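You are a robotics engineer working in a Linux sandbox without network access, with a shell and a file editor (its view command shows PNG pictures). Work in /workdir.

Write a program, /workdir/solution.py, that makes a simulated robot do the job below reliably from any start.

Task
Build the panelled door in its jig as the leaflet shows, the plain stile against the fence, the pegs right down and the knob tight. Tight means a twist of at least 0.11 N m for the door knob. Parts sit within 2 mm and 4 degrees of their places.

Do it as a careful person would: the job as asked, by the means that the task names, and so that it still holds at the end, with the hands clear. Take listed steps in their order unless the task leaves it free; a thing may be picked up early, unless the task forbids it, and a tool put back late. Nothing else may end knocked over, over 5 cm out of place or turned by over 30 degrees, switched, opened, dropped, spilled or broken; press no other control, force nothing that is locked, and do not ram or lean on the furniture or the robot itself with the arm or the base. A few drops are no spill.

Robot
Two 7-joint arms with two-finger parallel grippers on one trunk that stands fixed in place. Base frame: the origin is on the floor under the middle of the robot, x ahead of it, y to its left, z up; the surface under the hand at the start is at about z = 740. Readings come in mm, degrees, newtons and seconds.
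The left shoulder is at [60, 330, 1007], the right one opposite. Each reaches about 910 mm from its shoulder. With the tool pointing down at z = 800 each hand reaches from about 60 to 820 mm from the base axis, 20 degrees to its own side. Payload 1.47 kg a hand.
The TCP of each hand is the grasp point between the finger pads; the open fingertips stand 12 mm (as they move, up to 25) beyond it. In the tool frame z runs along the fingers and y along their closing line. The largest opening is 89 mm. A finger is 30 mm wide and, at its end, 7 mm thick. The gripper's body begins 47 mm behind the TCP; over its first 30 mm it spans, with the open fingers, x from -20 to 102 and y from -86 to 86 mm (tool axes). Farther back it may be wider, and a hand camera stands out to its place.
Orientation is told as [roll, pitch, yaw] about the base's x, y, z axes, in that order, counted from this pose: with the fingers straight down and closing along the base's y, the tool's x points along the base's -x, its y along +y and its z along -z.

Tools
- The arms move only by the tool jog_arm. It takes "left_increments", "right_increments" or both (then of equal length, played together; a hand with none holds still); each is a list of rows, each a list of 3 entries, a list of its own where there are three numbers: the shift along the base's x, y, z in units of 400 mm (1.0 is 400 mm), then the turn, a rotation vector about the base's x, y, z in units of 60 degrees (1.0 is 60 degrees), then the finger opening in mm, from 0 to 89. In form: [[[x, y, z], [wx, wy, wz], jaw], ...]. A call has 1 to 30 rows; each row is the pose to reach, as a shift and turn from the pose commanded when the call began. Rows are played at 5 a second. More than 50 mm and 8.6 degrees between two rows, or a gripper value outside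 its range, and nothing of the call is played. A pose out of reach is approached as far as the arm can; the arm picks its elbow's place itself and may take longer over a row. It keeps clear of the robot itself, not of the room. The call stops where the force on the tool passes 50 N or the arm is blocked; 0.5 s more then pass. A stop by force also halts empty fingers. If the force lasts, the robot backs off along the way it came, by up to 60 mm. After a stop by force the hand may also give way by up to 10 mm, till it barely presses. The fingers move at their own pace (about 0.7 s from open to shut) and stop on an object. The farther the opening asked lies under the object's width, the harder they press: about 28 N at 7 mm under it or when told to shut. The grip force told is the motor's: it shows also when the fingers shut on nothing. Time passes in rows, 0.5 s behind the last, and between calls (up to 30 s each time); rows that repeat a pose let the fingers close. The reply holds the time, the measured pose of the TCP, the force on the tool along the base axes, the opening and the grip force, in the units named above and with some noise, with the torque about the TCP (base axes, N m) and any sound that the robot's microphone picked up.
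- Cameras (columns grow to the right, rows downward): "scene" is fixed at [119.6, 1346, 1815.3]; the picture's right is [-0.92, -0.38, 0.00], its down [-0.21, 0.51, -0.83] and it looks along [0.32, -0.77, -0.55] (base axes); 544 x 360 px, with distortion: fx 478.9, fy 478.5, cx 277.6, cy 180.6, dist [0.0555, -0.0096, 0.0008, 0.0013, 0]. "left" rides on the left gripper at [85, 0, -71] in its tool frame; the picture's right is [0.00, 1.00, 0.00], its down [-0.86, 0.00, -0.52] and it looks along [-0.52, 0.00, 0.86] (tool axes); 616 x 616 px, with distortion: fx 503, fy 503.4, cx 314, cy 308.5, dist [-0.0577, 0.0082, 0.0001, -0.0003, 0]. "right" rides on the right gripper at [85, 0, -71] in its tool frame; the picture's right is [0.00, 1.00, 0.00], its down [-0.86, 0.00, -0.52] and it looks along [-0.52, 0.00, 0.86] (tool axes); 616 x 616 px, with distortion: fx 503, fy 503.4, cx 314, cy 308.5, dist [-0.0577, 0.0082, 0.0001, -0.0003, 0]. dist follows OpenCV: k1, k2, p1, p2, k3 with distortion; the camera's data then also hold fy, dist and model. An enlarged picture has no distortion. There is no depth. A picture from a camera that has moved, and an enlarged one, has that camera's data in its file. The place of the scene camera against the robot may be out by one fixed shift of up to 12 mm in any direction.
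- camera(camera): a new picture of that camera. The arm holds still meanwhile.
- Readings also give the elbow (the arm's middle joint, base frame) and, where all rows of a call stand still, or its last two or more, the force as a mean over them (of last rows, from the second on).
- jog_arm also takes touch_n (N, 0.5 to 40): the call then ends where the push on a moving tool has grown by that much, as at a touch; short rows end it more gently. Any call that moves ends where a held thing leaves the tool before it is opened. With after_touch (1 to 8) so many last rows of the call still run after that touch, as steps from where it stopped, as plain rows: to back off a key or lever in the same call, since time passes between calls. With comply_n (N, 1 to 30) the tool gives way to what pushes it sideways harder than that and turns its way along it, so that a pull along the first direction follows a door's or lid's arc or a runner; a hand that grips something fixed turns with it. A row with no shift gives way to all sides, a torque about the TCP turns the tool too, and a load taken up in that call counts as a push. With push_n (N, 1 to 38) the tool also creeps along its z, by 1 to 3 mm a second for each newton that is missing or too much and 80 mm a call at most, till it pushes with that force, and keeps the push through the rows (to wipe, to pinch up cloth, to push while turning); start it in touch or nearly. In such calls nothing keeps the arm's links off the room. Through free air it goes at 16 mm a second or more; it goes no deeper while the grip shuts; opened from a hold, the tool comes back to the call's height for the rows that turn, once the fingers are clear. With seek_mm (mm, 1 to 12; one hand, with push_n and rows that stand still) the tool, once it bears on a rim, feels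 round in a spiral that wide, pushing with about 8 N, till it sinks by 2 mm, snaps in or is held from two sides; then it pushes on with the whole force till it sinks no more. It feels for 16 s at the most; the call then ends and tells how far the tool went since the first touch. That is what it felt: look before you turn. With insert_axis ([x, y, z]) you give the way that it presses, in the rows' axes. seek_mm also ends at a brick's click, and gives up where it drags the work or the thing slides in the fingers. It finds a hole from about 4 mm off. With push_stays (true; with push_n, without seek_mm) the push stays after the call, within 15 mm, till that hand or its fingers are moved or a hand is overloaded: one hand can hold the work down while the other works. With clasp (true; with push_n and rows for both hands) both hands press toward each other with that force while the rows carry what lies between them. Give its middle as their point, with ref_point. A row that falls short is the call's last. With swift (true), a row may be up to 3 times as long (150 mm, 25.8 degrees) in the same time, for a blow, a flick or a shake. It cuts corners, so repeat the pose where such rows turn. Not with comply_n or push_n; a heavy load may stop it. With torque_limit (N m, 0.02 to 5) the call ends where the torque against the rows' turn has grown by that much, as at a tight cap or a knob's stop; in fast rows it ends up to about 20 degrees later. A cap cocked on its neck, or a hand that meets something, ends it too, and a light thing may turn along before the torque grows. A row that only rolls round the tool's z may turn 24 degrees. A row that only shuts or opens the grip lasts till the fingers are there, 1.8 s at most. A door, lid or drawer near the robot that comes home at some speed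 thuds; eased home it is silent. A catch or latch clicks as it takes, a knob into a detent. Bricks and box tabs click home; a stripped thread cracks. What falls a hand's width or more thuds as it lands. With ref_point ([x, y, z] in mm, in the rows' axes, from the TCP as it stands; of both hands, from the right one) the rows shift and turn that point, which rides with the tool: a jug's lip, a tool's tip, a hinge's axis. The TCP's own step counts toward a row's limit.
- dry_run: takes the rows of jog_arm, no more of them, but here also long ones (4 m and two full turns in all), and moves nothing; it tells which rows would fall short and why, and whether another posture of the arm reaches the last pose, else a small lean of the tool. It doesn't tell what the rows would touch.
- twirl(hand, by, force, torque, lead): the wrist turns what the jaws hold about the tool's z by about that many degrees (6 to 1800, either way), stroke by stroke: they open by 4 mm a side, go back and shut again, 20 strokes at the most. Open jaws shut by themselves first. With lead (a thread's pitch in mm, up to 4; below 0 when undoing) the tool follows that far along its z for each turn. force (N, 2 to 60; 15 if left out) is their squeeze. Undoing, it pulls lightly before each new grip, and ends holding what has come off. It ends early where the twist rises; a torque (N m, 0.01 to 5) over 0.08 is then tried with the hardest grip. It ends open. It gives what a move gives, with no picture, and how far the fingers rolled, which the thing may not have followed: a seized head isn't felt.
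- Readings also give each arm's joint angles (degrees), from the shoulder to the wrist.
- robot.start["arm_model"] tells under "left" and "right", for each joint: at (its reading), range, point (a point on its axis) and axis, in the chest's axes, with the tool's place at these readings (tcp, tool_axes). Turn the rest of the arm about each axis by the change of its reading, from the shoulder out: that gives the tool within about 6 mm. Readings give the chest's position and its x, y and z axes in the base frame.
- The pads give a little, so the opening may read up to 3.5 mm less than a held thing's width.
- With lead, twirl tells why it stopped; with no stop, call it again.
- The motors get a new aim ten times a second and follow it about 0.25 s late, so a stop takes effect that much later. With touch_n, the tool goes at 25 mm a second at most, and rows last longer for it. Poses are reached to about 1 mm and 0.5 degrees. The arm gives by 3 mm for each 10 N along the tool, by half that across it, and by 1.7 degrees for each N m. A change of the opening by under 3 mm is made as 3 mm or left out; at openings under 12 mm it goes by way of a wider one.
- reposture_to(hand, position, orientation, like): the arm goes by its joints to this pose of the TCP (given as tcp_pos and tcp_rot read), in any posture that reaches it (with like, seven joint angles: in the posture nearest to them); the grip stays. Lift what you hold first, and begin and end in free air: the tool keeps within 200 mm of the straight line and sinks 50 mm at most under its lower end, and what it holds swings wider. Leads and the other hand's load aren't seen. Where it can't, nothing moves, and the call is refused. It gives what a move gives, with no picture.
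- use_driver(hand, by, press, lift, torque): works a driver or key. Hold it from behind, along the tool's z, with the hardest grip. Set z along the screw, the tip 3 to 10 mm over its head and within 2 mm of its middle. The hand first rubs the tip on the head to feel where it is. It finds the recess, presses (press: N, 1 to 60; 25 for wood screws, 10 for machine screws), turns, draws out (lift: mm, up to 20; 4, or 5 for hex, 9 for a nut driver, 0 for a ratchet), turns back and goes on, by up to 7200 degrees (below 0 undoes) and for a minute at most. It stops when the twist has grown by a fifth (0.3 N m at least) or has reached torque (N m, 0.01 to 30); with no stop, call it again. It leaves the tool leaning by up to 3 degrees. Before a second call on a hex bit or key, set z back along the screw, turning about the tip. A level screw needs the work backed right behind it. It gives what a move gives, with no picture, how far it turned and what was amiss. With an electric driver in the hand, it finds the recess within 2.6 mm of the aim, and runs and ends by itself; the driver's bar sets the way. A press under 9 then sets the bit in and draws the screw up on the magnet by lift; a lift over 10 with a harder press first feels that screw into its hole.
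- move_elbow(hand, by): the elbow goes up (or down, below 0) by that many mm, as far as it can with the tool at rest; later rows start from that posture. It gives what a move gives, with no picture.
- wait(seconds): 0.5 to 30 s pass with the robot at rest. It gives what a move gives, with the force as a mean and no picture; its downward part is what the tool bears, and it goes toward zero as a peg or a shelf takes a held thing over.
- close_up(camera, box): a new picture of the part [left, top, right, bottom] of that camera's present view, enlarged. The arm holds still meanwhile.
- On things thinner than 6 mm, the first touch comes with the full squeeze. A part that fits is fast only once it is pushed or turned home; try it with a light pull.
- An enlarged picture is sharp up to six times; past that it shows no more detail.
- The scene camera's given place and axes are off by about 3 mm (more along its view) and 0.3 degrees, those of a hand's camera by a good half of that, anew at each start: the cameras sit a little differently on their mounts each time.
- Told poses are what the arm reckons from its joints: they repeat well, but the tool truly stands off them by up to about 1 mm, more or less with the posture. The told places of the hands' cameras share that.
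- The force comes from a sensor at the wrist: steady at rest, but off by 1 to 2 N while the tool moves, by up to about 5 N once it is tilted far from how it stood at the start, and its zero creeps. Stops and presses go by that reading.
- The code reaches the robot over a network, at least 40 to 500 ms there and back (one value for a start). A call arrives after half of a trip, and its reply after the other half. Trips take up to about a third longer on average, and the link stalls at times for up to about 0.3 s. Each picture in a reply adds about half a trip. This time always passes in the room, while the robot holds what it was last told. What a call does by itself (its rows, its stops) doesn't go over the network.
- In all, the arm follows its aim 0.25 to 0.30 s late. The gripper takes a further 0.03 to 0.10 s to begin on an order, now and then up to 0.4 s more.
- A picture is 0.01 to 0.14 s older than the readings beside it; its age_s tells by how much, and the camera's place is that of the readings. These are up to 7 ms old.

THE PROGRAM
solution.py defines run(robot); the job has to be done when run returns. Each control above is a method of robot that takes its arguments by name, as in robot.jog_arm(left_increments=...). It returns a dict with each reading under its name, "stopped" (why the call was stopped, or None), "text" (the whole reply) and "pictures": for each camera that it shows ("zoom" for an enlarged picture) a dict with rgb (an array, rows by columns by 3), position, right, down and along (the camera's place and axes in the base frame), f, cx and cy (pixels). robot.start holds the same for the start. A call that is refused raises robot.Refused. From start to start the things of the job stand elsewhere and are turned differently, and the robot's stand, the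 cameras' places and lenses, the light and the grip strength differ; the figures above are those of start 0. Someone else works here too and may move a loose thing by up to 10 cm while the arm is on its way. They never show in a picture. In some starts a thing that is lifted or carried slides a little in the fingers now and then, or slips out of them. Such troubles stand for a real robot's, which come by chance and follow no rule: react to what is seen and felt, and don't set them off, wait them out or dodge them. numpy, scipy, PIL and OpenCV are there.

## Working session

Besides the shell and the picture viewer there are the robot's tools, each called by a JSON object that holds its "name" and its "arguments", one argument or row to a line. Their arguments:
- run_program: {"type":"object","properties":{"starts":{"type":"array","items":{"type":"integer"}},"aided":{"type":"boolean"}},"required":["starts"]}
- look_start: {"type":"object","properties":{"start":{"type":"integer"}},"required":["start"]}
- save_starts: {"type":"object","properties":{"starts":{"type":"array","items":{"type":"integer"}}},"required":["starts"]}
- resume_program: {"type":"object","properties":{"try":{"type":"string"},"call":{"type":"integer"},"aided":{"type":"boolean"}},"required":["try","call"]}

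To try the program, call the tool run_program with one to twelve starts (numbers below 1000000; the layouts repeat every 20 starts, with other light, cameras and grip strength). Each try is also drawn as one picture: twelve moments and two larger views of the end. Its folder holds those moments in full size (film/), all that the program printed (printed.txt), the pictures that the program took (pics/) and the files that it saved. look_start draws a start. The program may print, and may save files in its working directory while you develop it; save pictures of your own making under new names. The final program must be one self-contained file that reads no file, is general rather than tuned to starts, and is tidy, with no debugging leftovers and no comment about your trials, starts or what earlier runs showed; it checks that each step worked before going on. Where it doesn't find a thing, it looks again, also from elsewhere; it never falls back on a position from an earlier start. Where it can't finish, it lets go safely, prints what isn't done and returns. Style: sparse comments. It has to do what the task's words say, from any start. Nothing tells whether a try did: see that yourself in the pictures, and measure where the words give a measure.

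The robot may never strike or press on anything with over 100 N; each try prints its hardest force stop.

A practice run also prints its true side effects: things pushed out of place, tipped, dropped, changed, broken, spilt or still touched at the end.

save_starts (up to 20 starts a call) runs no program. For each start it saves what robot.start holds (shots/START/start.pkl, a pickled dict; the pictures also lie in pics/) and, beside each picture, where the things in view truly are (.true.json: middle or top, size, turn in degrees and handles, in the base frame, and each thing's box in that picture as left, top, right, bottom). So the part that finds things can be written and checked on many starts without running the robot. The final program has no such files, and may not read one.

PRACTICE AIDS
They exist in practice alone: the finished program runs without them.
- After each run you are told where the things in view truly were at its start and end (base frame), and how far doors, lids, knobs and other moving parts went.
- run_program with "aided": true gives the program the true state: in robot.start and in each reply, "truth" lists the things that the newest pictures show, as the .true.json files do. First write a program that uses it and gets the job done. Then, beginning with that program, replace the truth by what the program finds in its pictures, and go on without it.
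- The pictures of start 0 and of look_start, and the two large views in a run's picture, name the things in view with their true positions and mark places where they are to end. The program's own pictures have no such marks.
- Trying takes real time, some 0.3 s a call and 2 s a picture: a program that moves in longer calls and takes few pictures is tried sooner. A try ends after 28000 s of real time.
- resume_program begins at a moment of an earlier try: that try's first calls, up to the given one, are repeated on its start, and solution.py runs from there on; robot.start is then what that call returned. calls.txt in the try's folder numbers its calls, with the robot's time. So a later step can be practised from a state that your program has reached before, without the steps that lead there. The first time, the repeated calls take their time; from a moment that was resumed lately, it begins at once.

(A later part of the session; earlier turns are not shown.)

```bash
cd /workdir; cat dev/build.sh; cat tmp/x.py; wc -l dev/s[0-9]*.py; cat dev/s0_head.py dev/s1_shapes.py
```

```text
#!/bin/bash
cd /workdir; cat dev/s[0-9]*.py > dev/all.py; cat dev/all.py "$@" > solution.py


def log(*a):
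    print(*a)
np.set_printoptions(suppress=True, precision=1)
_run = run
def run(robot):
    try:
        _run(robot)
    finally:
        print(' ' * 2100)
  104 dev/s0_head.py
  124 dev/s1_shapes.py
  250 dev/s2_vision.py
  203 dev/s2b_find.py
  187 dev/s3_arm.py
  332 dev/s4_bench.py
  360 dev/s5_door.py
 1560 total
"""Builds the panelled door in its jig, in the leaflet's order.

Lengths are in mm, angles in degrees. A hand's frame has its origin at the TCP, x away from its
camera, y along the closing line and z up the fingers. A part's frame has its origin in the
middle of its underside, x along it, and its groove (if it has just one) toward -y.
"""
import itertools
from collections import Counter, namedtuple

import cv2
import numpy as np
from scipy.ndimage import gaussian_filter1d
from scipy.optimize import linprog
from scipy.spatial.transform import Rotation

TABLE = 740.0
UP = np.array([0.0, 0.0, 1.0])


class Trouble(Exception):
    """A step went wrong in a way that a fresh look and another try may mend."""


class GiveUp(Exception):
    """The job cannot be finished."""


def vec(*values):
    return np.array(values, float)


def unit(v):
    return v / (np.linalg.norm(v, axis=-1, keepdims=True) + 1e-9)


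def wrap(angle, period=360.0):
    return (angle + period / 2) % period - period / 2


def turn(yaw=0.0, pitch=0.0, roll=0.0):
    return Rotation.from_euler('xyz', [roll, pitch, yaw], degrees=True).as_matrix()


def spin(rotvec):
    return Rotation.from_rotvec(rotvec, degrees=True).as_matrix()


def rotvec(matrix):
    return Rotation.from_matrix(matrix).as_rotvec(degrees=True)


class Pose:
    def __init__(self, p=(0, 0, 0), R=None):
        self.p = np.array(p, float)
        self.R = np.eye(3) if R is None else np.array(R, float)

    def __call__(self, points):
        return np.asarray(points, float) @ self.R.T + self.p

    def __mul__(self, other):
        return Pose(self(other.p), self.R @ other.R)

    def inv(self):
        return Pose(-self.p @ self.R, self.R.T)

    def local(self, points):
        return (np.asarray(points, float) - self.p) @ self.R

    def shifted(self, d):
        return Pose(self.p + d, self.R)

    def raised(self, dz):
        return self.shifted(dz * UP)

    def at_height(self, z):
        return self.raised(z - self.p[2])

    @property
    def yaw(self):
        return float(np.degrees(np.arctan2(-self.R[0, 1], self.R[1, 1])))

    @property
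    def tilt(self):
        return float(np.degrees(np.arccos(np.clip(self.R[2, 2], -1, 1))))

    def __repr__(self):
        return '(%.1f, %.1f, %.1f | yaw %.1f, tilt %.1f)' % (*self.p, self.yaw, self.tilt)


def flat(x, y, z, yaw=0.0):
    return Pose((x, y, z), turn(yaw))


OPEN = 89.0
LENS = vec(-85.0, 0.0, 70.6)
LENS_TILT = 31.2
CAMERA = Pose(LENS, turn(0, -LENS_TILT) @ np.array([[0, 1, 0], [1, 0, 0], [0, 0, -1.0]]))


def tip_depth(gap):
    """How far the fingertips stand beyond the TCP; they swing on 55 mm links."""
    return np.sqrt(55.0 ** 2 - (35.5 - (OPEN - gap) / 2) ** 2) - 29.9


# ---------------------------------------------------------------- shapes

HOLE = 5.25
BOARD = 12.0


class Shape:
    """A thing's material and its boxes (x0, x1, y0, y1, z0, z1)."""

    def __init__(self, stuff, boxes):
        self.stuff = stuff
        self.boxes = np.array(boxes, float).reshape(-1, 3, 2)
        self.low, self.high = self.boxes[:, :, 0].min(0), self.boxes[:, :, 1].max(0)

    def contains(self, points):
        points = np.asarray(points)[..., None, :]
        return ((self.boxes[:, :, 0] < points) & (points < self.boxes[:, :, 1])).all(-1).any(-1)


class Flat(Shape):
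    """With points on its main face, and along the upper edges of its first boxes and holes."""

    def __init__(self, stuff, boxes, holes=(), edged=None, pitch=3.0):
        super().__init__(stuff, boxes)
        self.holes = holes
        rows = []
        for box in self.boxes[:edged]:
            for axis, end in itertools.product((0, 1), (0, 1)):
                low, high = box[1 - axis]
                out = np.eye(3)[axis] * (2 * end - 1)
                for s in np.linspace(low + 2.5, high - 2.5, int((high - low - 5) / pitch) + 2):
                    point = vec(s, s, box[2, 1])
                    point[axis] = box[axis, end]
                    if not (self.contains(point + 0.3 * (out - UP)) or self.contains(point + 0.3 * (UP - out))):
                        rows.append((*point, *out, box[2, 1] - box[2, 0]))
        for x, y, z in holes:
            for a in np.arange(16) * np.pi / 8:
                radial = vec(np.cos(a), np.sin(a), 0)
                rows.append((*(vec(x, y, z) + HOLE * radial), *-radial, 0.0))
        rows = np.array(rows)
        self.points, self.normals, self.drops = rows[:, :3], rows[:, 3:6], rows[:, 6]
        (x0, x1), (y0, y1), (_, top) = self.boxes[0]
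        xs, ys = (np.linspace(a + 6, b - 6, 11 if b - a > 100 else 3) for a, b in ((x0, x1), (y0, y1)))
        self.face = np.array(list(itertools.product(xs, ys, [top])))


class Turned(Shape):
    """A body of revolution about z, in convex pieces of (height, radius) rings."""

    def __init__(self, stuff, pieces, boxes, face):
        super().__init__(stuff, boxes)
        self.face = np.array(face, float)
        a = np.arange(32) * np.pi / 16
        self.pieces = [np.vstack([np.c_[r * np.cos(a), r * np.sin(a), z + 0 * a] for z, r in piece])
                       for piece in pieces]


STILE = Flat('oak', [(-130, 130, -18, 18, 0, 18)], [(-109, -5, 18), (109, -5, 18)])
SHAPES = {
    'plain stile': STILE,
    'knob stile': STILE,
    'rail': Flat('oak', [(-61.8, 61.8, -20, 20, 0, 18), (-88.6, 88.6, -13, 11, 6, 12), (-68, 68, 11, 20, 6, 12)],
                  [(-75, -1, 12), (75, -1, 12)]),
    'muntin': Flat('oak', [(-89.5, 89.5, -16, 16, 0, 18), (-95.7, 95.7, -9, 9, 6, 12)]),
    'panel': Flat('pine', [(-96, 96, -29, 29, 6.5, 11), (-89.5, 89.5, -22.5, 22.5, 0, 11.5),
                            (-82, 82, -15, 15, 0, 16)], edged=1),
    'rack': Flat('beech', [(-82, 82, -20, 20, 0, 16)]),
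    # The jig's origin is on the board, in the middle of the fence's inner face; x points to the fence.
    'jig': Flat('beech', [(0, 22, -155, 155, 0, 9), (-26, 0, 131, 155, 0, 9), (-26, 0, -155, -131, 0, 9),
                          (-36, -26, 133, 155, 0, 9), (-36, -26, -155, -133, 0, 9),
                          (-248, 22, -155, 155, -BOARD, 0)], edged=3),
    # The leaflet leans back from its lower edge, in whose middle its origin lies.
    'leaflet': Flat('paper', [(h / 2, 195, -212, 212, h, h + 30) for h in range(0, 270, 30)], edged=1),
    'stud': Turned('steel', [[(0.5, 2.8), (11, 2.8), (12, 2.2)]], [(-3, 3, -3, 3, 0, 12)], [(0, 0, z) for z in (3, 6, 9)]),
    'peg': Turned('walnut', [[(0, 3), (3, 5), (37, 5), (40, 3)]], [(-5, 5, -5, 5, 0, 40)],
                  [(0, 0, z) for z in range(3, 39, 3)]),
    'knob': Turned('walnut', [[(12, 7), (17.5, 15), (23, 15), (25.5, 10.5), (27, 2)], [(0, 10), (3, 10), (7, 7)],
                    [(7, 7), (12, 7)]], [(-14, 14, -14, 14, 14, 27), (-10, 10, -10, 10, 0, 14)],
                   list(itertools.product((-7, 0, 7), (-7, 0, 7), (20,)))),
}
PARTS = {'plain stile': 1, 'rail': 2, 'panel': 2, 'muntin': 1, 'knob stile': 1, 'peg': 4, 'knob': 1}


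class Thing:
    def __init__(self, kind, pose, fit=0.0):
        self.kind, self.pose, self.fit = kind, pose, fit
        self.shape = SHAPES[kind]
        self.built = False

    @property
    def middle(self):
        return self.pose((self.shape.low + self.shape.high) / 2)

    def __repr__(self):
        return '%s %r' % (self.kind, self.pose)


def corners(box):
    return np.array(list(itertools.product(*box)))


def finger_boxes(gap):
    """Each finger's plate, rib and links, in the hand's frame."""
    tip, inner = -tip_depth(gap), gap / 2
    boxes = []
    for side in (1, -1):
        for half, thick, z0, z1 in ((16, 7.5, 0, 40), (8, 13.5, 8, 40), (14, 19, 38, 48), (8, 33, 48, 58)):
            boxes.append([(-half, half), sorted((side * inner, side * (inner + thick))), (tip + z0, tip + z1)])
    return np.array(boxes, float)


def hidden(eye, points, things):
    """Which points have one of the things between themselves and the eye."""
    covered = np.zeros(len(points), bool)
    for thing in things:
        start, end = thing.pose.local(eye), thing.pose.local(points)
        ray = end - start
        ray[np.abs(ray) < 1e-6] = 1e-6
        for box in thing.shape.boxes:
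            a, b = (box[:, 0] + 0.2 - start) / ray, (box[:, 1] - 0.2 - start) / ray
            covered |= np.maximum(np.minimum(a, b).max(1), 0) < np.minimum(np.maximum(a, b).min(1), 1)
    return covered
```

```bash
cd /workdir; cat dev/s2_vision.py dev/s2b_find.py
```

```text
# ---------------------------------------------------------------- pictures and edge fitting

# log(R/G), log(G) and log(B/G), counted from the bench top's.
TINTS = {'bench': [(0, 0, 0)], 'oak': [(0.50, 0.2, -0.25)], 'pine': [(0.33, 0.6, -0.02)],
         'beech': [(0.43, 0.35, -0.09)], 'walnut': [(0.55, -0.55, -0.03), (0.61, -1.05, -0.16)],
         'board': [(0.38, -0.35, 0.09)], 'paper': [(0.21, 0.65, 0.2)], 'steel': [(0.25, 0.3, 0.1)]}
TINT_SPREAD = vec(0.09, 0.36, 0.09)


def likeness(tint, stuff):
    """Near 1 where the tint is that of this material."""
    misfit = np.min([(((tint - one) / TINT_SPREAD) ** 2).sum(-1) for one in TINTS[stuff]], 0)
    return (1 / (1 + (misfit / 3.5) ** 3)).astype(np.float32)


class View:
    """One picture of a hand's camera. mount corrects the told place of the camera."""

    def __init__(self, picture, hand_pose, gap, mount=None, green=(-0.19, 4.7, -0.25)):
        self.image = np.asarray(picture['rgb'], np.float32)
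        logs = np.log(cv2.GaussianBlur(self.image, (0, 0), 0.8) + 8)
        tint = logs - logs[..., 1:2] * (1, 0, 1)
        bench = (tint[..., 0] < -0.04) & (tint[..., 2] < -0.06) & (tint[..., 0] + tint[..., 2] < -0.28)
        self.green = np.median(tint[bench], 0) if bench.mean() > 0.08 else green
        self.tint = (tint - self.green).astype(np.float32)
        self.size = vec(*self.image.shape[1::-1])
        self.focal = vec(picture['f'], picture.get('fy', picture['f']))
        self.centre = vec(picture['cx'], picture['cy'])
        self.dist = np.array(picture['dist'], float) if 'dist' in picture else np.zeros(5)
        self.hand, self.gap = hand_pose, gap
        self.told = hand_pose * CAMERA
        self.correct(mount or Pose())

    def correct(self, mount):
        self.camera = self.told * mount
        self.eye = self.camera.p
        self.fingers = np.zeros(self.image.shape[:2], np.uint8)
        for box in finger_boxes(self.gap):
            hull = cv2.convexHull(self.project(self.hand(corners(box))).round().astype(np.int32))
            cv2.fillConvexPoly(self.fingers, hull, 1)
        self.fingers = cv2.dilate(self.fingers, np.ones((13, 13), np.uint8))

    def project(self, points):
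        q = self.camera.local(points)
        xy = np.clip(q[..., :2] / np.maximum(q[..., 2:], 1.0), -1.6, 1.6)
        x, y = xy[..., 0], xy[..., 1]
        k1, k2, p1, p2, k3 = self.dist
        r2 = x * x + y * y
        gain = 1 + r2 * (k1 + r2 * (k2 + r2 * k3))
        bent = np.stack([x * gain + 2 * p1 * x * y + p2 * (r2 + 2 * x * x),
                         y * gain + p1 * (r2 + 2 * y * y) + 2 * p2 * x * y], -1)
        return bent * self.focal + self.centre

    def on_plane(self, pixels, z):
        plain = ((np.asarray(pixels, float) - self.centre) / self.focal).reshape(-1, 1, 2)
        xy = cv2.undistortPoints(plain, np.eye(3), self.dist).reshape(-1, 2)
        rays = np.c_[xy, np.ones(len(xy))] @ self.camera.R.T
        return self.eye + rays * ((z - self.eye[2]) / np.minimum(rays[:, 2], -1e-3))[:, None]

    def shows(self, pixels, border=4):
        inside = ((pixels > border) & (pixels < self.size - 1 - border)).all(-1)
        u, v = np.moveaxis(np.clip(pixels, 0, self.size - 1).astype(int), -1, 0)
        return inside & (self.fingers[v, u] == 0)

    def sample(self, pixels, image=None):
        image = self.image if image is None else image
        grid = np.atleast_3d(pixels).astype(np.float32) if pixels.ndim == 3 else pixels[:, None].astype(np.float32)
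        values = cv2.remap(image, grid[..., 0], grid[..., 1], cv2.INTER_LINEAR, borderMode=cv2.BORDER_REPLICATE)
        return values if pixels.ndim == 3 else values[:, 0]

    def scale(self, point):
        """Pixels to the millimetre at that point."""
        return self.focal[0] / max(self.camera.local(point)[2], 20.0)

    def find_edges(self, pixels, normals, span, inner=None):
        """Along each normal, the offset to the clearest step away from the inner colour, and its height."""
        steps = np.arange(-np.ceil(span) - 3, np.ceil(span) + 3.1, 0.5)
        along = normals[:, ::-1] * (1, -1)
        lines = pixels[:, None] + steps[None, :, None] * normals[:, None]
        profile = sum(self.sample(lines + t * along[:, None]) for t in (-1.5, -0.5, 0.5, 1.5)) / 4
        if inner is None:
            inner = np.median(profile[:, :5].mean(1), 0)
        slope = gaussian_filter1d(profile, 1.6, axis=1, order=1, mode='nearest') * 2
        beyond = profile[:, np.minimum(np.arange(len(steps)) + 5, len(steps) - 1)]
        before = profile[:, np.maximum(np.arange(len(steps)) - 5, 0)]
        away = unit(beyond - inner)
        # Light changes the inner colour's brightness but hardly its hue.
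        unlike = np.linalg.norm(unit(before) - unit(inner), axis=-1)
        response = np.maximum((slope * away).sum(-1), 0) / (1 + (unlike / 0.2) ** 2)
        best = (response * np.exp(-0.4 * (steps / span) ** 2) * (np.abs(steps) <= span)).argmax(1)
        rows = np.arange(len(pixels))
        signal = (slope * unit(beyond - before)[rows, best][:, None]).sum(-1)
        for _ in range(2):
            best = np.clip(best, 2, len(steps) - 3)
            best = best + np.stack([signal[rows, best + k] for k in (-1, 0, 1)]).argmax(0) - 1
        a, b, c = (signal[rows, best + k] for k in (-1, 0, 1))
        offset = steps[best] + 0.5 * np.clip((a - c) / np.minimum(2 * (a - 2 * b + c), -1e-6), -1, 1)
        contrast = np.where((b >= a) & (b >= c), response[rows, best], 0)
        return offset, contrast / (np.linalg.norm(before[rows, best], axis=-1) + 60)


def outline(view, thing, others, fine):
    """The thing's visible edge points in the room, with their pixels and outward normals."""
    shape, pose = thing.shape, thing.pose
    if isinstance(shape, Turned):
        hulls = []
        for piece in shape.pieces:
            ring = pose(piece)
            ring = ring[cv2.convexHull(view.project(ring).astype(np.float32), returnPoints=False)[:, 0]]
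            hulls.append((ring, view.project(ring)))
        points, normals = [], []
        for ring, flat_ring in hulls:
            sides = np.roll(flat_ring, -1, 0) - flat_ring
            run = np.r_[0, np.cumsum(np.linalg.norm(sides, axis=1))]
            spots = np.linspace(0, run[-1], 48, endpoint=False) + 1e-3
            i = np.searchsorted(run, spots) - 1
            f = ((spots - run[i]) / (run[i + 1] - run[i]))[:, None]
            for point, normal in zip(ring[i] * (1 - f) + np.roll(ring, -1, 0)[i] * f, unit(sides[i])[:, ::-1] * (1, -1)):
                probe = tuple(view.project(point) + 2 * normal)
                if all(cv2.pointPolygonTest(h.astype(np.float32), probe, False) < 0 for _, h in hulls):
                    points.append(point)
                    normals.append(normal)
        points, normals = np.array(points), np.array(normals)
        pixels = view.project(points)
        keep = ~hidden(view.eye, points, others)
    else:
        points, out = pose(shape.points), shape.normals @ pose.R.T
        pixels = view.project(points)
        along = unit(view.project(points + 0.5 * np.cross(pose.R[:, 2], out)) - pixels)
        normals = along[:, ::-1] * (1, -1)
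        normals *= np.sign(((view.project(points + 0.5 * out) - pixels) * normals).sum(1))[:, None]
        flank = ((view.project(points - shape.drops[:, None] * pose.R[:, 2]) - pixels) * normals).sum(1)
        flank /= view.scale(pose.p)
        # A narrow strip of side face beyond an edge would be taken for the edge.
        keep = (flank < 0.25) | (fine & (flank > 3.0))
        probes = points - 0.6 * out + 0.4 * pose.R[:, 2]
        keep &= ~hidden(view.eye, probes, others + [thing])
        for other in others:
            keep &= ~other.shape.contains(other.pose.local(points + 2 * out - 1.5 * pose.R[:, 2]))
    keep &= view.shows(pixels) & view.shows(pixels + 4 * normals)
    return points[keep], pixels[keep], normals[keep]


def solve(rows, offsets, weights, prior, drift, width):
    """Robust least squares for a step, with a prior that pulls the drift back to zero."""
    step = np.zeros(rows.shape[1])
    for softness in (3, 2, 1.4, 1, 1):
        w = weights / (1 + ((offsets - rows @ step) / (softness * width)) ** 2) ** 2
        normal = (rows * w[:, None]).T @ rows + np.diag(prior ** -2.0)
        step = np.linalg.solve(normal, rows.T @ (w * offsets) - drift / prior ** 2)
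    return step


def sensitivity(view, points, normals, pivot):
    """How far each edge pixel moves along its normal for a shift (mm) or a turn (degrees) about pivot."""
    base = view.project(points)
    shift = np.stack([((view.project(points + 0.1 * e) - base) * normals).sum(1) * 10 for e in np.eye(3)], 1)
    return np.c_[shift, np.radians(np.cross(points - pivot, shift))]


# How far a fit may move a thing: three shifts and three turns.
LEVEL = vec(30, 30, 0.05, 0.005, 0.005, 20)
SHIFT = vec(30, 30, 0.05, 0.005, 0.005, 0.005)
LEANING = vec(30, 30, 1.0, 1.0, 1.0, 20)


def refine(thing, view, others=(), prior=None, spans=(5, 3, 1.6, 1.0, 1.0), frame=np.eye(3)):
    """A copy of the thing, fitted to the view's edges. Its fit is the share of its edges and colour that is there."""
    others = [t for t in others if t is not thing]
    thing = Thing(thing.kind, thing.pose)
    if prior is None and isinstance(thing.shape, Turned):
        prior = SHIFT if abs(thing.pose.R[2, 2]) > 0.9 else LEVEL
    elif prior is None:
        prior = LEVEL if thing.pose.tilt < 0.5 else LEANING
    drift = np.zeros(6)
    for span in spans:
        points, pixels, normals = outline(view, thing, others, span < 1.5)
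        if len(points) < 8:
            return thing
        pivot, scale = thing.middle, view.scale(points.mean(0))
        inner = np.median(view.sample(pixels - 0.7 * (min(span, 4) * scale + 2) * normals), 0)
        offsets, contrast = view.find_edges(pixels, normals, max(span * scale, 1.5), inner)
        rows = sensitivity(view, points, normals, pivot) / scale
        rows, offsets = np.c_[rows[:, :3] @ frame, rows[:, 3:] @ frame], offsets / scale
        weights, width = np.clip((contrast - 0.015) / 0.05, 0, 1), max(0.25, 0.4 / scale)
        step = solve(rows, offsets, weights * 0.2 / width ** 2, prior, drift, width + max(span - 1.2, 0) / 3)
        drift += step
        R = spin(frame @ step[3:])
        thing.pose = Pose(pivot + frame @ step[:3] + R @ (thing.pose.p - pivot), R @ thing.pose.R)
    found = (weights > 0.15) & (np.abs(offsets - rows @ step) < 2.2 * width)
    face = thing.pose(thing.shape.face)
    face = face[in_sight(view, face, others)]
    if len(face):
        colour = likeness(view.sample(view.project(face), view.tint), thing.shape.stuff).mean()
        thing.fit = found.mean() * min(1.0, colour + 0.25)
    return thing


def in_sight(view, points, things=()):
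    return view.shows(view.project(points)) & ~hidden(view.eye, points + 0.4 * UP, things)


def share_in_view(view, thing, others=()):
    points = thing.pose(thing.shape.face if isinstance(thing.shape, Turned) else thing.shape.points)
    return in_sight(view, points, [t for t in others if t.kind != 'rack']).mean()


# The open left-hand finger's outline as its camera sees it: ends of straight edges, in the hand's frame.
FINGER_EDGES = np.array([[(-14.76, 47.6, -10.81), (-14.76, 50.8, -10.81)], [(-9, 44.63, -10.88), (10, 44.63, -10.88)],
                         [(14.9, 44.63, -6), (14.9, 44.63, 14)], [(-15.76, 51.58, -7), (-15.76, 51.58, 2)]])


def finger_outline(view):
    f = np.linspace(0, 1, 12)[:, None]
    points, normals = [], []
    for side in (1, -1):
        centre = view.project(view.hand(vec(0, 48 * side, 5)))
        for a, b in FINGER_EDGES * (1, side, 1):
            line = view.hand(a * (1 - f) + b * f)
            pixels = view.project(line)
            normal = unit(pixels[-1] - pixels[0])[::-1] * (1, -1)
            points.append(line)
            normals.append(np.tile(normal * np.sign((pixels[5] - centre) @ normal), (len(f), 1)))
    return np.vstack(points), np.vstack(normals)


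def find_mount(views):
    """How the camera truly sits against its told place, from where it sees its own open fingers."""
    drift = np.zeros(6)
    for view in views:
        view.correct(Pose())
    for span in (16, 10, 5, 2.5, 2):
        rows, offsets, weights = [], [], []
        for view in views:
            points, normals = finger_outline(view)
            pixels = view.project(points)
            inner = np.median(view.sample(pixels - (span + 2) * normals), 0)
            offset, contrast = view.find_edges(pixels, normals, span, inner)
            row = -sensitivity(view, points, normals, view.eye)
            rows.append(np.c_[row[:, :3] @ view.told.R, row[:, 3:] @ view.told.R])
            offsets.append(offset)
            weights.append(np.clip((contrast - 0.02) / 0.08, 0, 1))
        rows, offsets, weights = map(np.concatenate, (rows, offsets, weights))
        step = solve(rows, offsets, weights * 0.3 / len(views), vec(1.2, 1.2, 1.2, 0.08, 0.08, 0.08), drift, span / 3)
        drift += step
        for view in views:
            view.correct(Pose(drift[:3], spin(drift[3:])))
    return Pose(drift[:3], spin(drift[3:]))


# ---------------------------------------------------------------- finding things

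class Mosaic:
    """The views laid together as seen from straight above, true for what lies at height z."""
    CORNER, CELL, SIZE = vec(160, -800), 2.0, (450, 800)

    def __init__(self, views, z):
        self.z = z
        cells = np.moveaxis(np.indices(self.SIZE), 0, -1)
        grid = np.dstack([self.CORNER + self.CELL * cells, np.full(self.SIZE, z)])
        nearest = np.full(self.SIZE, np.inf)
        layers = np.zeros((*self.SIZE, 9), np.float32)
        for view in views:
            pixels = view.project(grid)
            tint = view.sample(pixels, view.tint)
            slopes = [cv2.Sobel(tint, -1, *d) * vec(1, 0.5, 1) / 4 for d in ((0, 1), (1, 0))]
            distance = np.where(view.shows(pixels), np.linalg.norm(grid - view.eye, axis=-1), np.inf)
            layers[distance < nearest] = np.dstack([tint, *slopes])[distance < nearest]
            nearest = np.minimum(nearest, distance)
        self.seen, self.tint = np.isfinite(nearest), layers[..., :3]
        self.edges = []
        for a in np.arange(12) * np.pi / 12:
            step = np.linalg.norm(layers[..., 3:6] * np.cos(a) + layers[..., 6:] * np.sin(a), axis=-1)
            self.edges.append(cv2.GaussianBlur(cv2.dilate(np.clip(step / 0.2 - 0.25, 0, 1), None), (3, 3), 0))
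        self.edges = np.array(self.edges)
        green = cv2.erode(((likeness(self.tint, 'bench') > 0.5) & self.seen).astype(np.uint8), np.ones((7, 7)))
        self.bench = np.ones(self.SIZE, np.uint8)
        if green.any():
            self.bench = cv2.fillConvexPoly(green * 0, cv2.convexHull(cv2.findNonZero(green)), 1)
            self.bench = cv2.dilate(self.bench, np.ones((7, 7)))

    def cells(self, points):
        cells = np.rint((points[..., :2] - self.CORNER) / self.CELL).astype(int)
        return np.clip(cells[..., 0], 0, self.SIZE[0] - 1), np.clip(cells[..., 1], 0, self.SIZE[1] - 1)

    def places(self, mask):
        return self.CORNER + self.CELL * np.argwhere(mask)

    def match(self, kind, count):
        """The best places for a flat shape by its colour and outline: (score, x, y, yaw)."""
        shape = SHAPES[kind]
        colour = likeness(self.tint, shape.stuff) * self.seen
        solid = cv2.morphologyEx((colour > 0.3).astype(np.uint8), cv2.MORPH_CLOSE, np.ones((9, 9)))
        depth = cv2.distanceTransform(solid, cv2.DIST_L2, 3) * self.CELL
        spots = self.places(depth > np.ptp(shape.boxes[0, :2], axis=1).min() / 2 - 5)
        centre = shape.face.mean(0)
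        sides = []
        for normal in ((1, 0, 0), (-1, 0, 0), (0, 1, 0), (0, -1, 0)):
            points = shape.points[(shape.normals @ normal > 0.99) & (shape.drops > 0)]
            sides.append((points[np.linspace(0, len(points) - 1, 12).astype(int)] - centre, 90 * abs(normal[1])))
        found = []
        for yaw in np.arange(0, 360 if kind == 'jig' else 180, 1.5):
            R = turn(yaw)
            face = ((shape.face - centre) @ R.T)[:, :2]
            good = spots[sum(solid[self.cells(spots + corner)] for corner in face[[0, 2, -3, -1]]) > 2]
            inside = colour[self.cells(good[:, None] + face)].mean(1)
            good = good[inside > 0.55]
            if not len(good):
                continue
            edge = np.array([self.edges[int(round((yaw + facing) / 15)) % 12]
                             [self.cells(good[:, None] + (points @ R.T)[:, :2])].mean(1) for points, facing in sides])
            score = np.minimum(inside[inside > 0.55] + 0.15, 1) * edge.mean(0)
            found += [(score[i], *(good[i] - (R @ centre)[:2]), yaw) for i in np.argsort(-score)[:40]]
        best = []
        for one in sorted(found, reverse=True):
            if len(best) < count and all(np.hypot(one[1] - b[1], one[2] - b[2]) > 20 for b in best):
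                best.append(one)
        return best


def best_view(views, thing):
    return max(views, key=lambda view: share_in_view(view, thing) - np.linalg.norm(view.eye - thing.middle) / 2000)


def find_jig(views):
    for _, x, y, yaw in Mosaic(views, TABLE + BOARD + 9).match('jig', 2):
        jig = Thing('jig', flat(x, y, TABLE + BOARD, yaw))
        jig = refine(jig, best_view(views, jig))
        if jig.fit > 0.6:
            return jig
    return None


def find_leaflet(views):
    """The leaflet, by the long lower edge of the largest white patch on the bench."""
    mosaic = Mosaic(views, TABLE)
    paper = ((likeness(mosaic.tint, 'paper') > 0.5) & mosaic.seen & (mosaic.bench > 0)).astype(np.uint8)
    paper = cv2.morphologyEx(cv2.morphologyEx(paper, cv2.MORPH_CLOSE, np.ones((5, 5))), cv2.MORPH_OPEN, np.ones((3, 3)))
    patches = cv2.findContours(paper, cv2.RETR_EXTERNAL, cv2.CHAIN_APPROX_NONE)[0]
    if not patches:
        return None
    hull = cv2.approxPolyDP(cv2.convexHull(max(patches, key=len)), 2.5, True)[:, 0, ::-1]
    hull = mosaic.CORNER + mosaic.CELL * hull
    for a, b in sorted(zip(hull, np.roll(hull, -1, 0)), key=lambda ends: (ends[0] + ends[1])[0]):
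        if 385 < np.linalg.norm(b - a) < 450:
            return Thing('leaflet', flat(*(a + b) / 2, TABLE, wrap(np.degrees(np.arctan2(*(a - b)[::-1])) + 90, 180)))
    return None


def support(things, points):
    """For each point, the height of the highest surface over or under it."""
    heights = np.full(len(points), TABLE)
    for thing in things:
        if isinstance(thing.shape, Flat) and thing.kind != 'leaflet':
            local = thing.pose.local(np.c_[points[:, :2], np.full(len(points), thing.middle[2])])
            for box in thing.shape.boxes:
                over = ((box[:2, 0] < local[:, :2]) & (local[:, :2] < box[:2, 1])).all(1)
                heights[over] = np.maximum(heights[over], thing.pose(local[over] * (1, 1, 0) + box[2, 1] * UP)[:, 2])
    return heights


def resting(kind, x, y, yaw, things):
    """The poses that a flat part may have here: level on one of the surfaces, or leaning across them."""
    under = np.vstack([[(a, b, box[2, 0]) for a in np.linspace(*box[0] + (2, -2), 25) for b in np.linspace(*box[1] + (2, -2), 5)]
                       for box in SHAPES[kind].boxes])
    heights = support(things, flat(x, y, 0, yaw)(under))
    levels = {round(z, 1) for z in heights if np.mean(np.abs(heights - z) < 0.5) > 0.4}
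    poses = [flat(x, y, z, yaw) for z in levels]
    if np.ptp(heights) > 2:
        z, rise, roll = linprog((1, 0, 0), -np.c_[np.ones(len(under)), under[:, :2]], under[:, 2] - heights,
                                bounds=[(None, None), (-0.4, 0.4), (-0.6, 0.6)]).x
        poses.append(Pose((x, y, z), turn(yaw, -np.degrees(np.arctan(rise)), np.degrees(np.arctan(roll)))))
    return poses


def overlap(a, b, slack=(1, 1, 3)):
    """The share of a's face that lies within b."""
    points = b.pose.local(a.pose(a.shape.face))
    return ((points > b.shape.low - slack) & (points < b.shape.high + slack)).all(1).mean()


def has_stud(view, stile):
    around = stile.pose([(x, 2 + y, z) for x in (-1.5, 0, 1.5) for y in (-1.5, 0, 1.5) for z in (23, 26, 29)])
    tint = view.sample(view.project(around), view.tint)
    wood = np.median(view.sample(view.project(stile.pose(stile.shape.face)), view.tint), 0)
    return np.percentile((tint - wood) @ (-1, 0, 1), 75) > 0.2


def find_flat(views, kinds, known):
    """The flat things of these kinds that the views show, apart from the known ones, best first."""
    mosaic = Mosaic(views, TABLE + 18)
    found = []
    for kind in {'plain stile' if 'stile' in kind else kind for kind in kinds}:
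        for score, x, y, yaw in mosaic.match(kind, 6 + len(known)):
            guess = Thing(kind, flat(x, y, mosaic.z - SHAPES[kind].face[0, 2], yaw))
            if score < 0.55 or any(overlap(guess, t, (8, 8, 30)) > 0.85 for t in known if t.kind in PARTS):
                continue
            view, tries = best_view(views, guess), []
            for pose in resting(kind, x, y, yaw, known):
                # What lies higher or lower than the mosaic's plane shows off its place there.
                top = pose(guess.shape.face.mean(0))
                pose = pose.shifted(view.on_plane(view.project(vec(x, y, mosaic.z)), top[2])[0] - top)
                tries += [refine(Thing(kind, pose * flat(0, 0, 0, half)), view, known)
                          for half in ((0, 180) if guess.shape.holes else (0,))]
            thing = max(tries, key=lambda t: t.fit)
            if kind == 'plain stile' and has_stud(view, thing):
                thing.kind = 'knob stile'
            thing.fit *= score
            found.append(thing)
    return best_apart([t for t in found if t.kind in kinds], known)


def best_apart(found, known):
    kept = []
    for thing in sorted(found, key=lambda t: -t.fit):
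        if thing.fit > 0.45 and all(overlap(thing, other) < 0.5 for other in kept + known if other.kind in PARTS):
            kept.append(thing)
    return kept


def rack_holes(things):
    return [flat(*rack.pose(vec(x, 0, 4))) for rack in things if rack.kind == 'rack' for x in (-60, -20, 20, 60)]


def find_turned(views, kinds, known):
    """Pegs and knob, standing or lying: dark patches that keep their place and outline in every view."""
    guesses = [Thing('peg', pose) for pose in rack_holes(known)]
    bench = Mosaic(views, TABLE)
    for view in views:
        mask = likeness(view.tint, 'walnut') > np.maximum(likeness(view.tint, 'board'), 0.6)
        mask = cv2.morphologyEx(mask.astype(np.uint8), cv2.MORPH_OPEN, np.ones((3, 3)))
        for patch in cv2.findContours(mask * (1 - view.fingers), cv2.RETR_EXTERNAL, cv2.CHAIN_APPROX_NONE)[0]:
            spots = view.on_plane(patch[:, 0], TABLE + 15)
            centre, size, _ = box = cv2.minAreaRect(spots[:, :2].astype(np.float32))
            if not (5 < min(size) < 42 and max(size) < 60 and bench.bench[bench.cells(vec(*centre))]):
                continue
            pixel = view.project(vec(*centre, TABLE + 15))
            floor = support(known, vec(*centre, TABLE)[None])[0]
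            heading = box[2] + (90 if size[1] > size[0] else 0)
            for kind, height, R in [('peg', 20, np.eye(3)), ('peg', 5, turn(heading, 90)), ('knob', 13.5, np.eye(3))]:
                if (kind == 'knob') == (min(size) > 19) and (height > 5 or max(size) > 30):
                    middle = view.on_plane(pixel, floor + height)[0]
                    guesses.append(Thing(kind, Pose(middle - R[:, 2] * SHAPES[kind].high[2] / 2, R)))
    found = []
    for guess in guesses:
        shown = sorted((view for view in views if share_in_view(view, guess) > 0.99),
                       key=lambda view: np.linalg.norm(view.eye - guess.middle))
        if guess.kind in kinds and shown:
            fits = [refine(guess, view, known, spans=(4, 2, 1, 1)) for view in shown[:3]]
            thing = fits[0]
            thing.fit = np.mean([t.fit * (np.linalg.norm(t.middle - thing.middle) < 6) for t in fits])
            found.append(thing)
    return best_apart(found, [t for t in known if isinstance(t.shape, Turned)])
```

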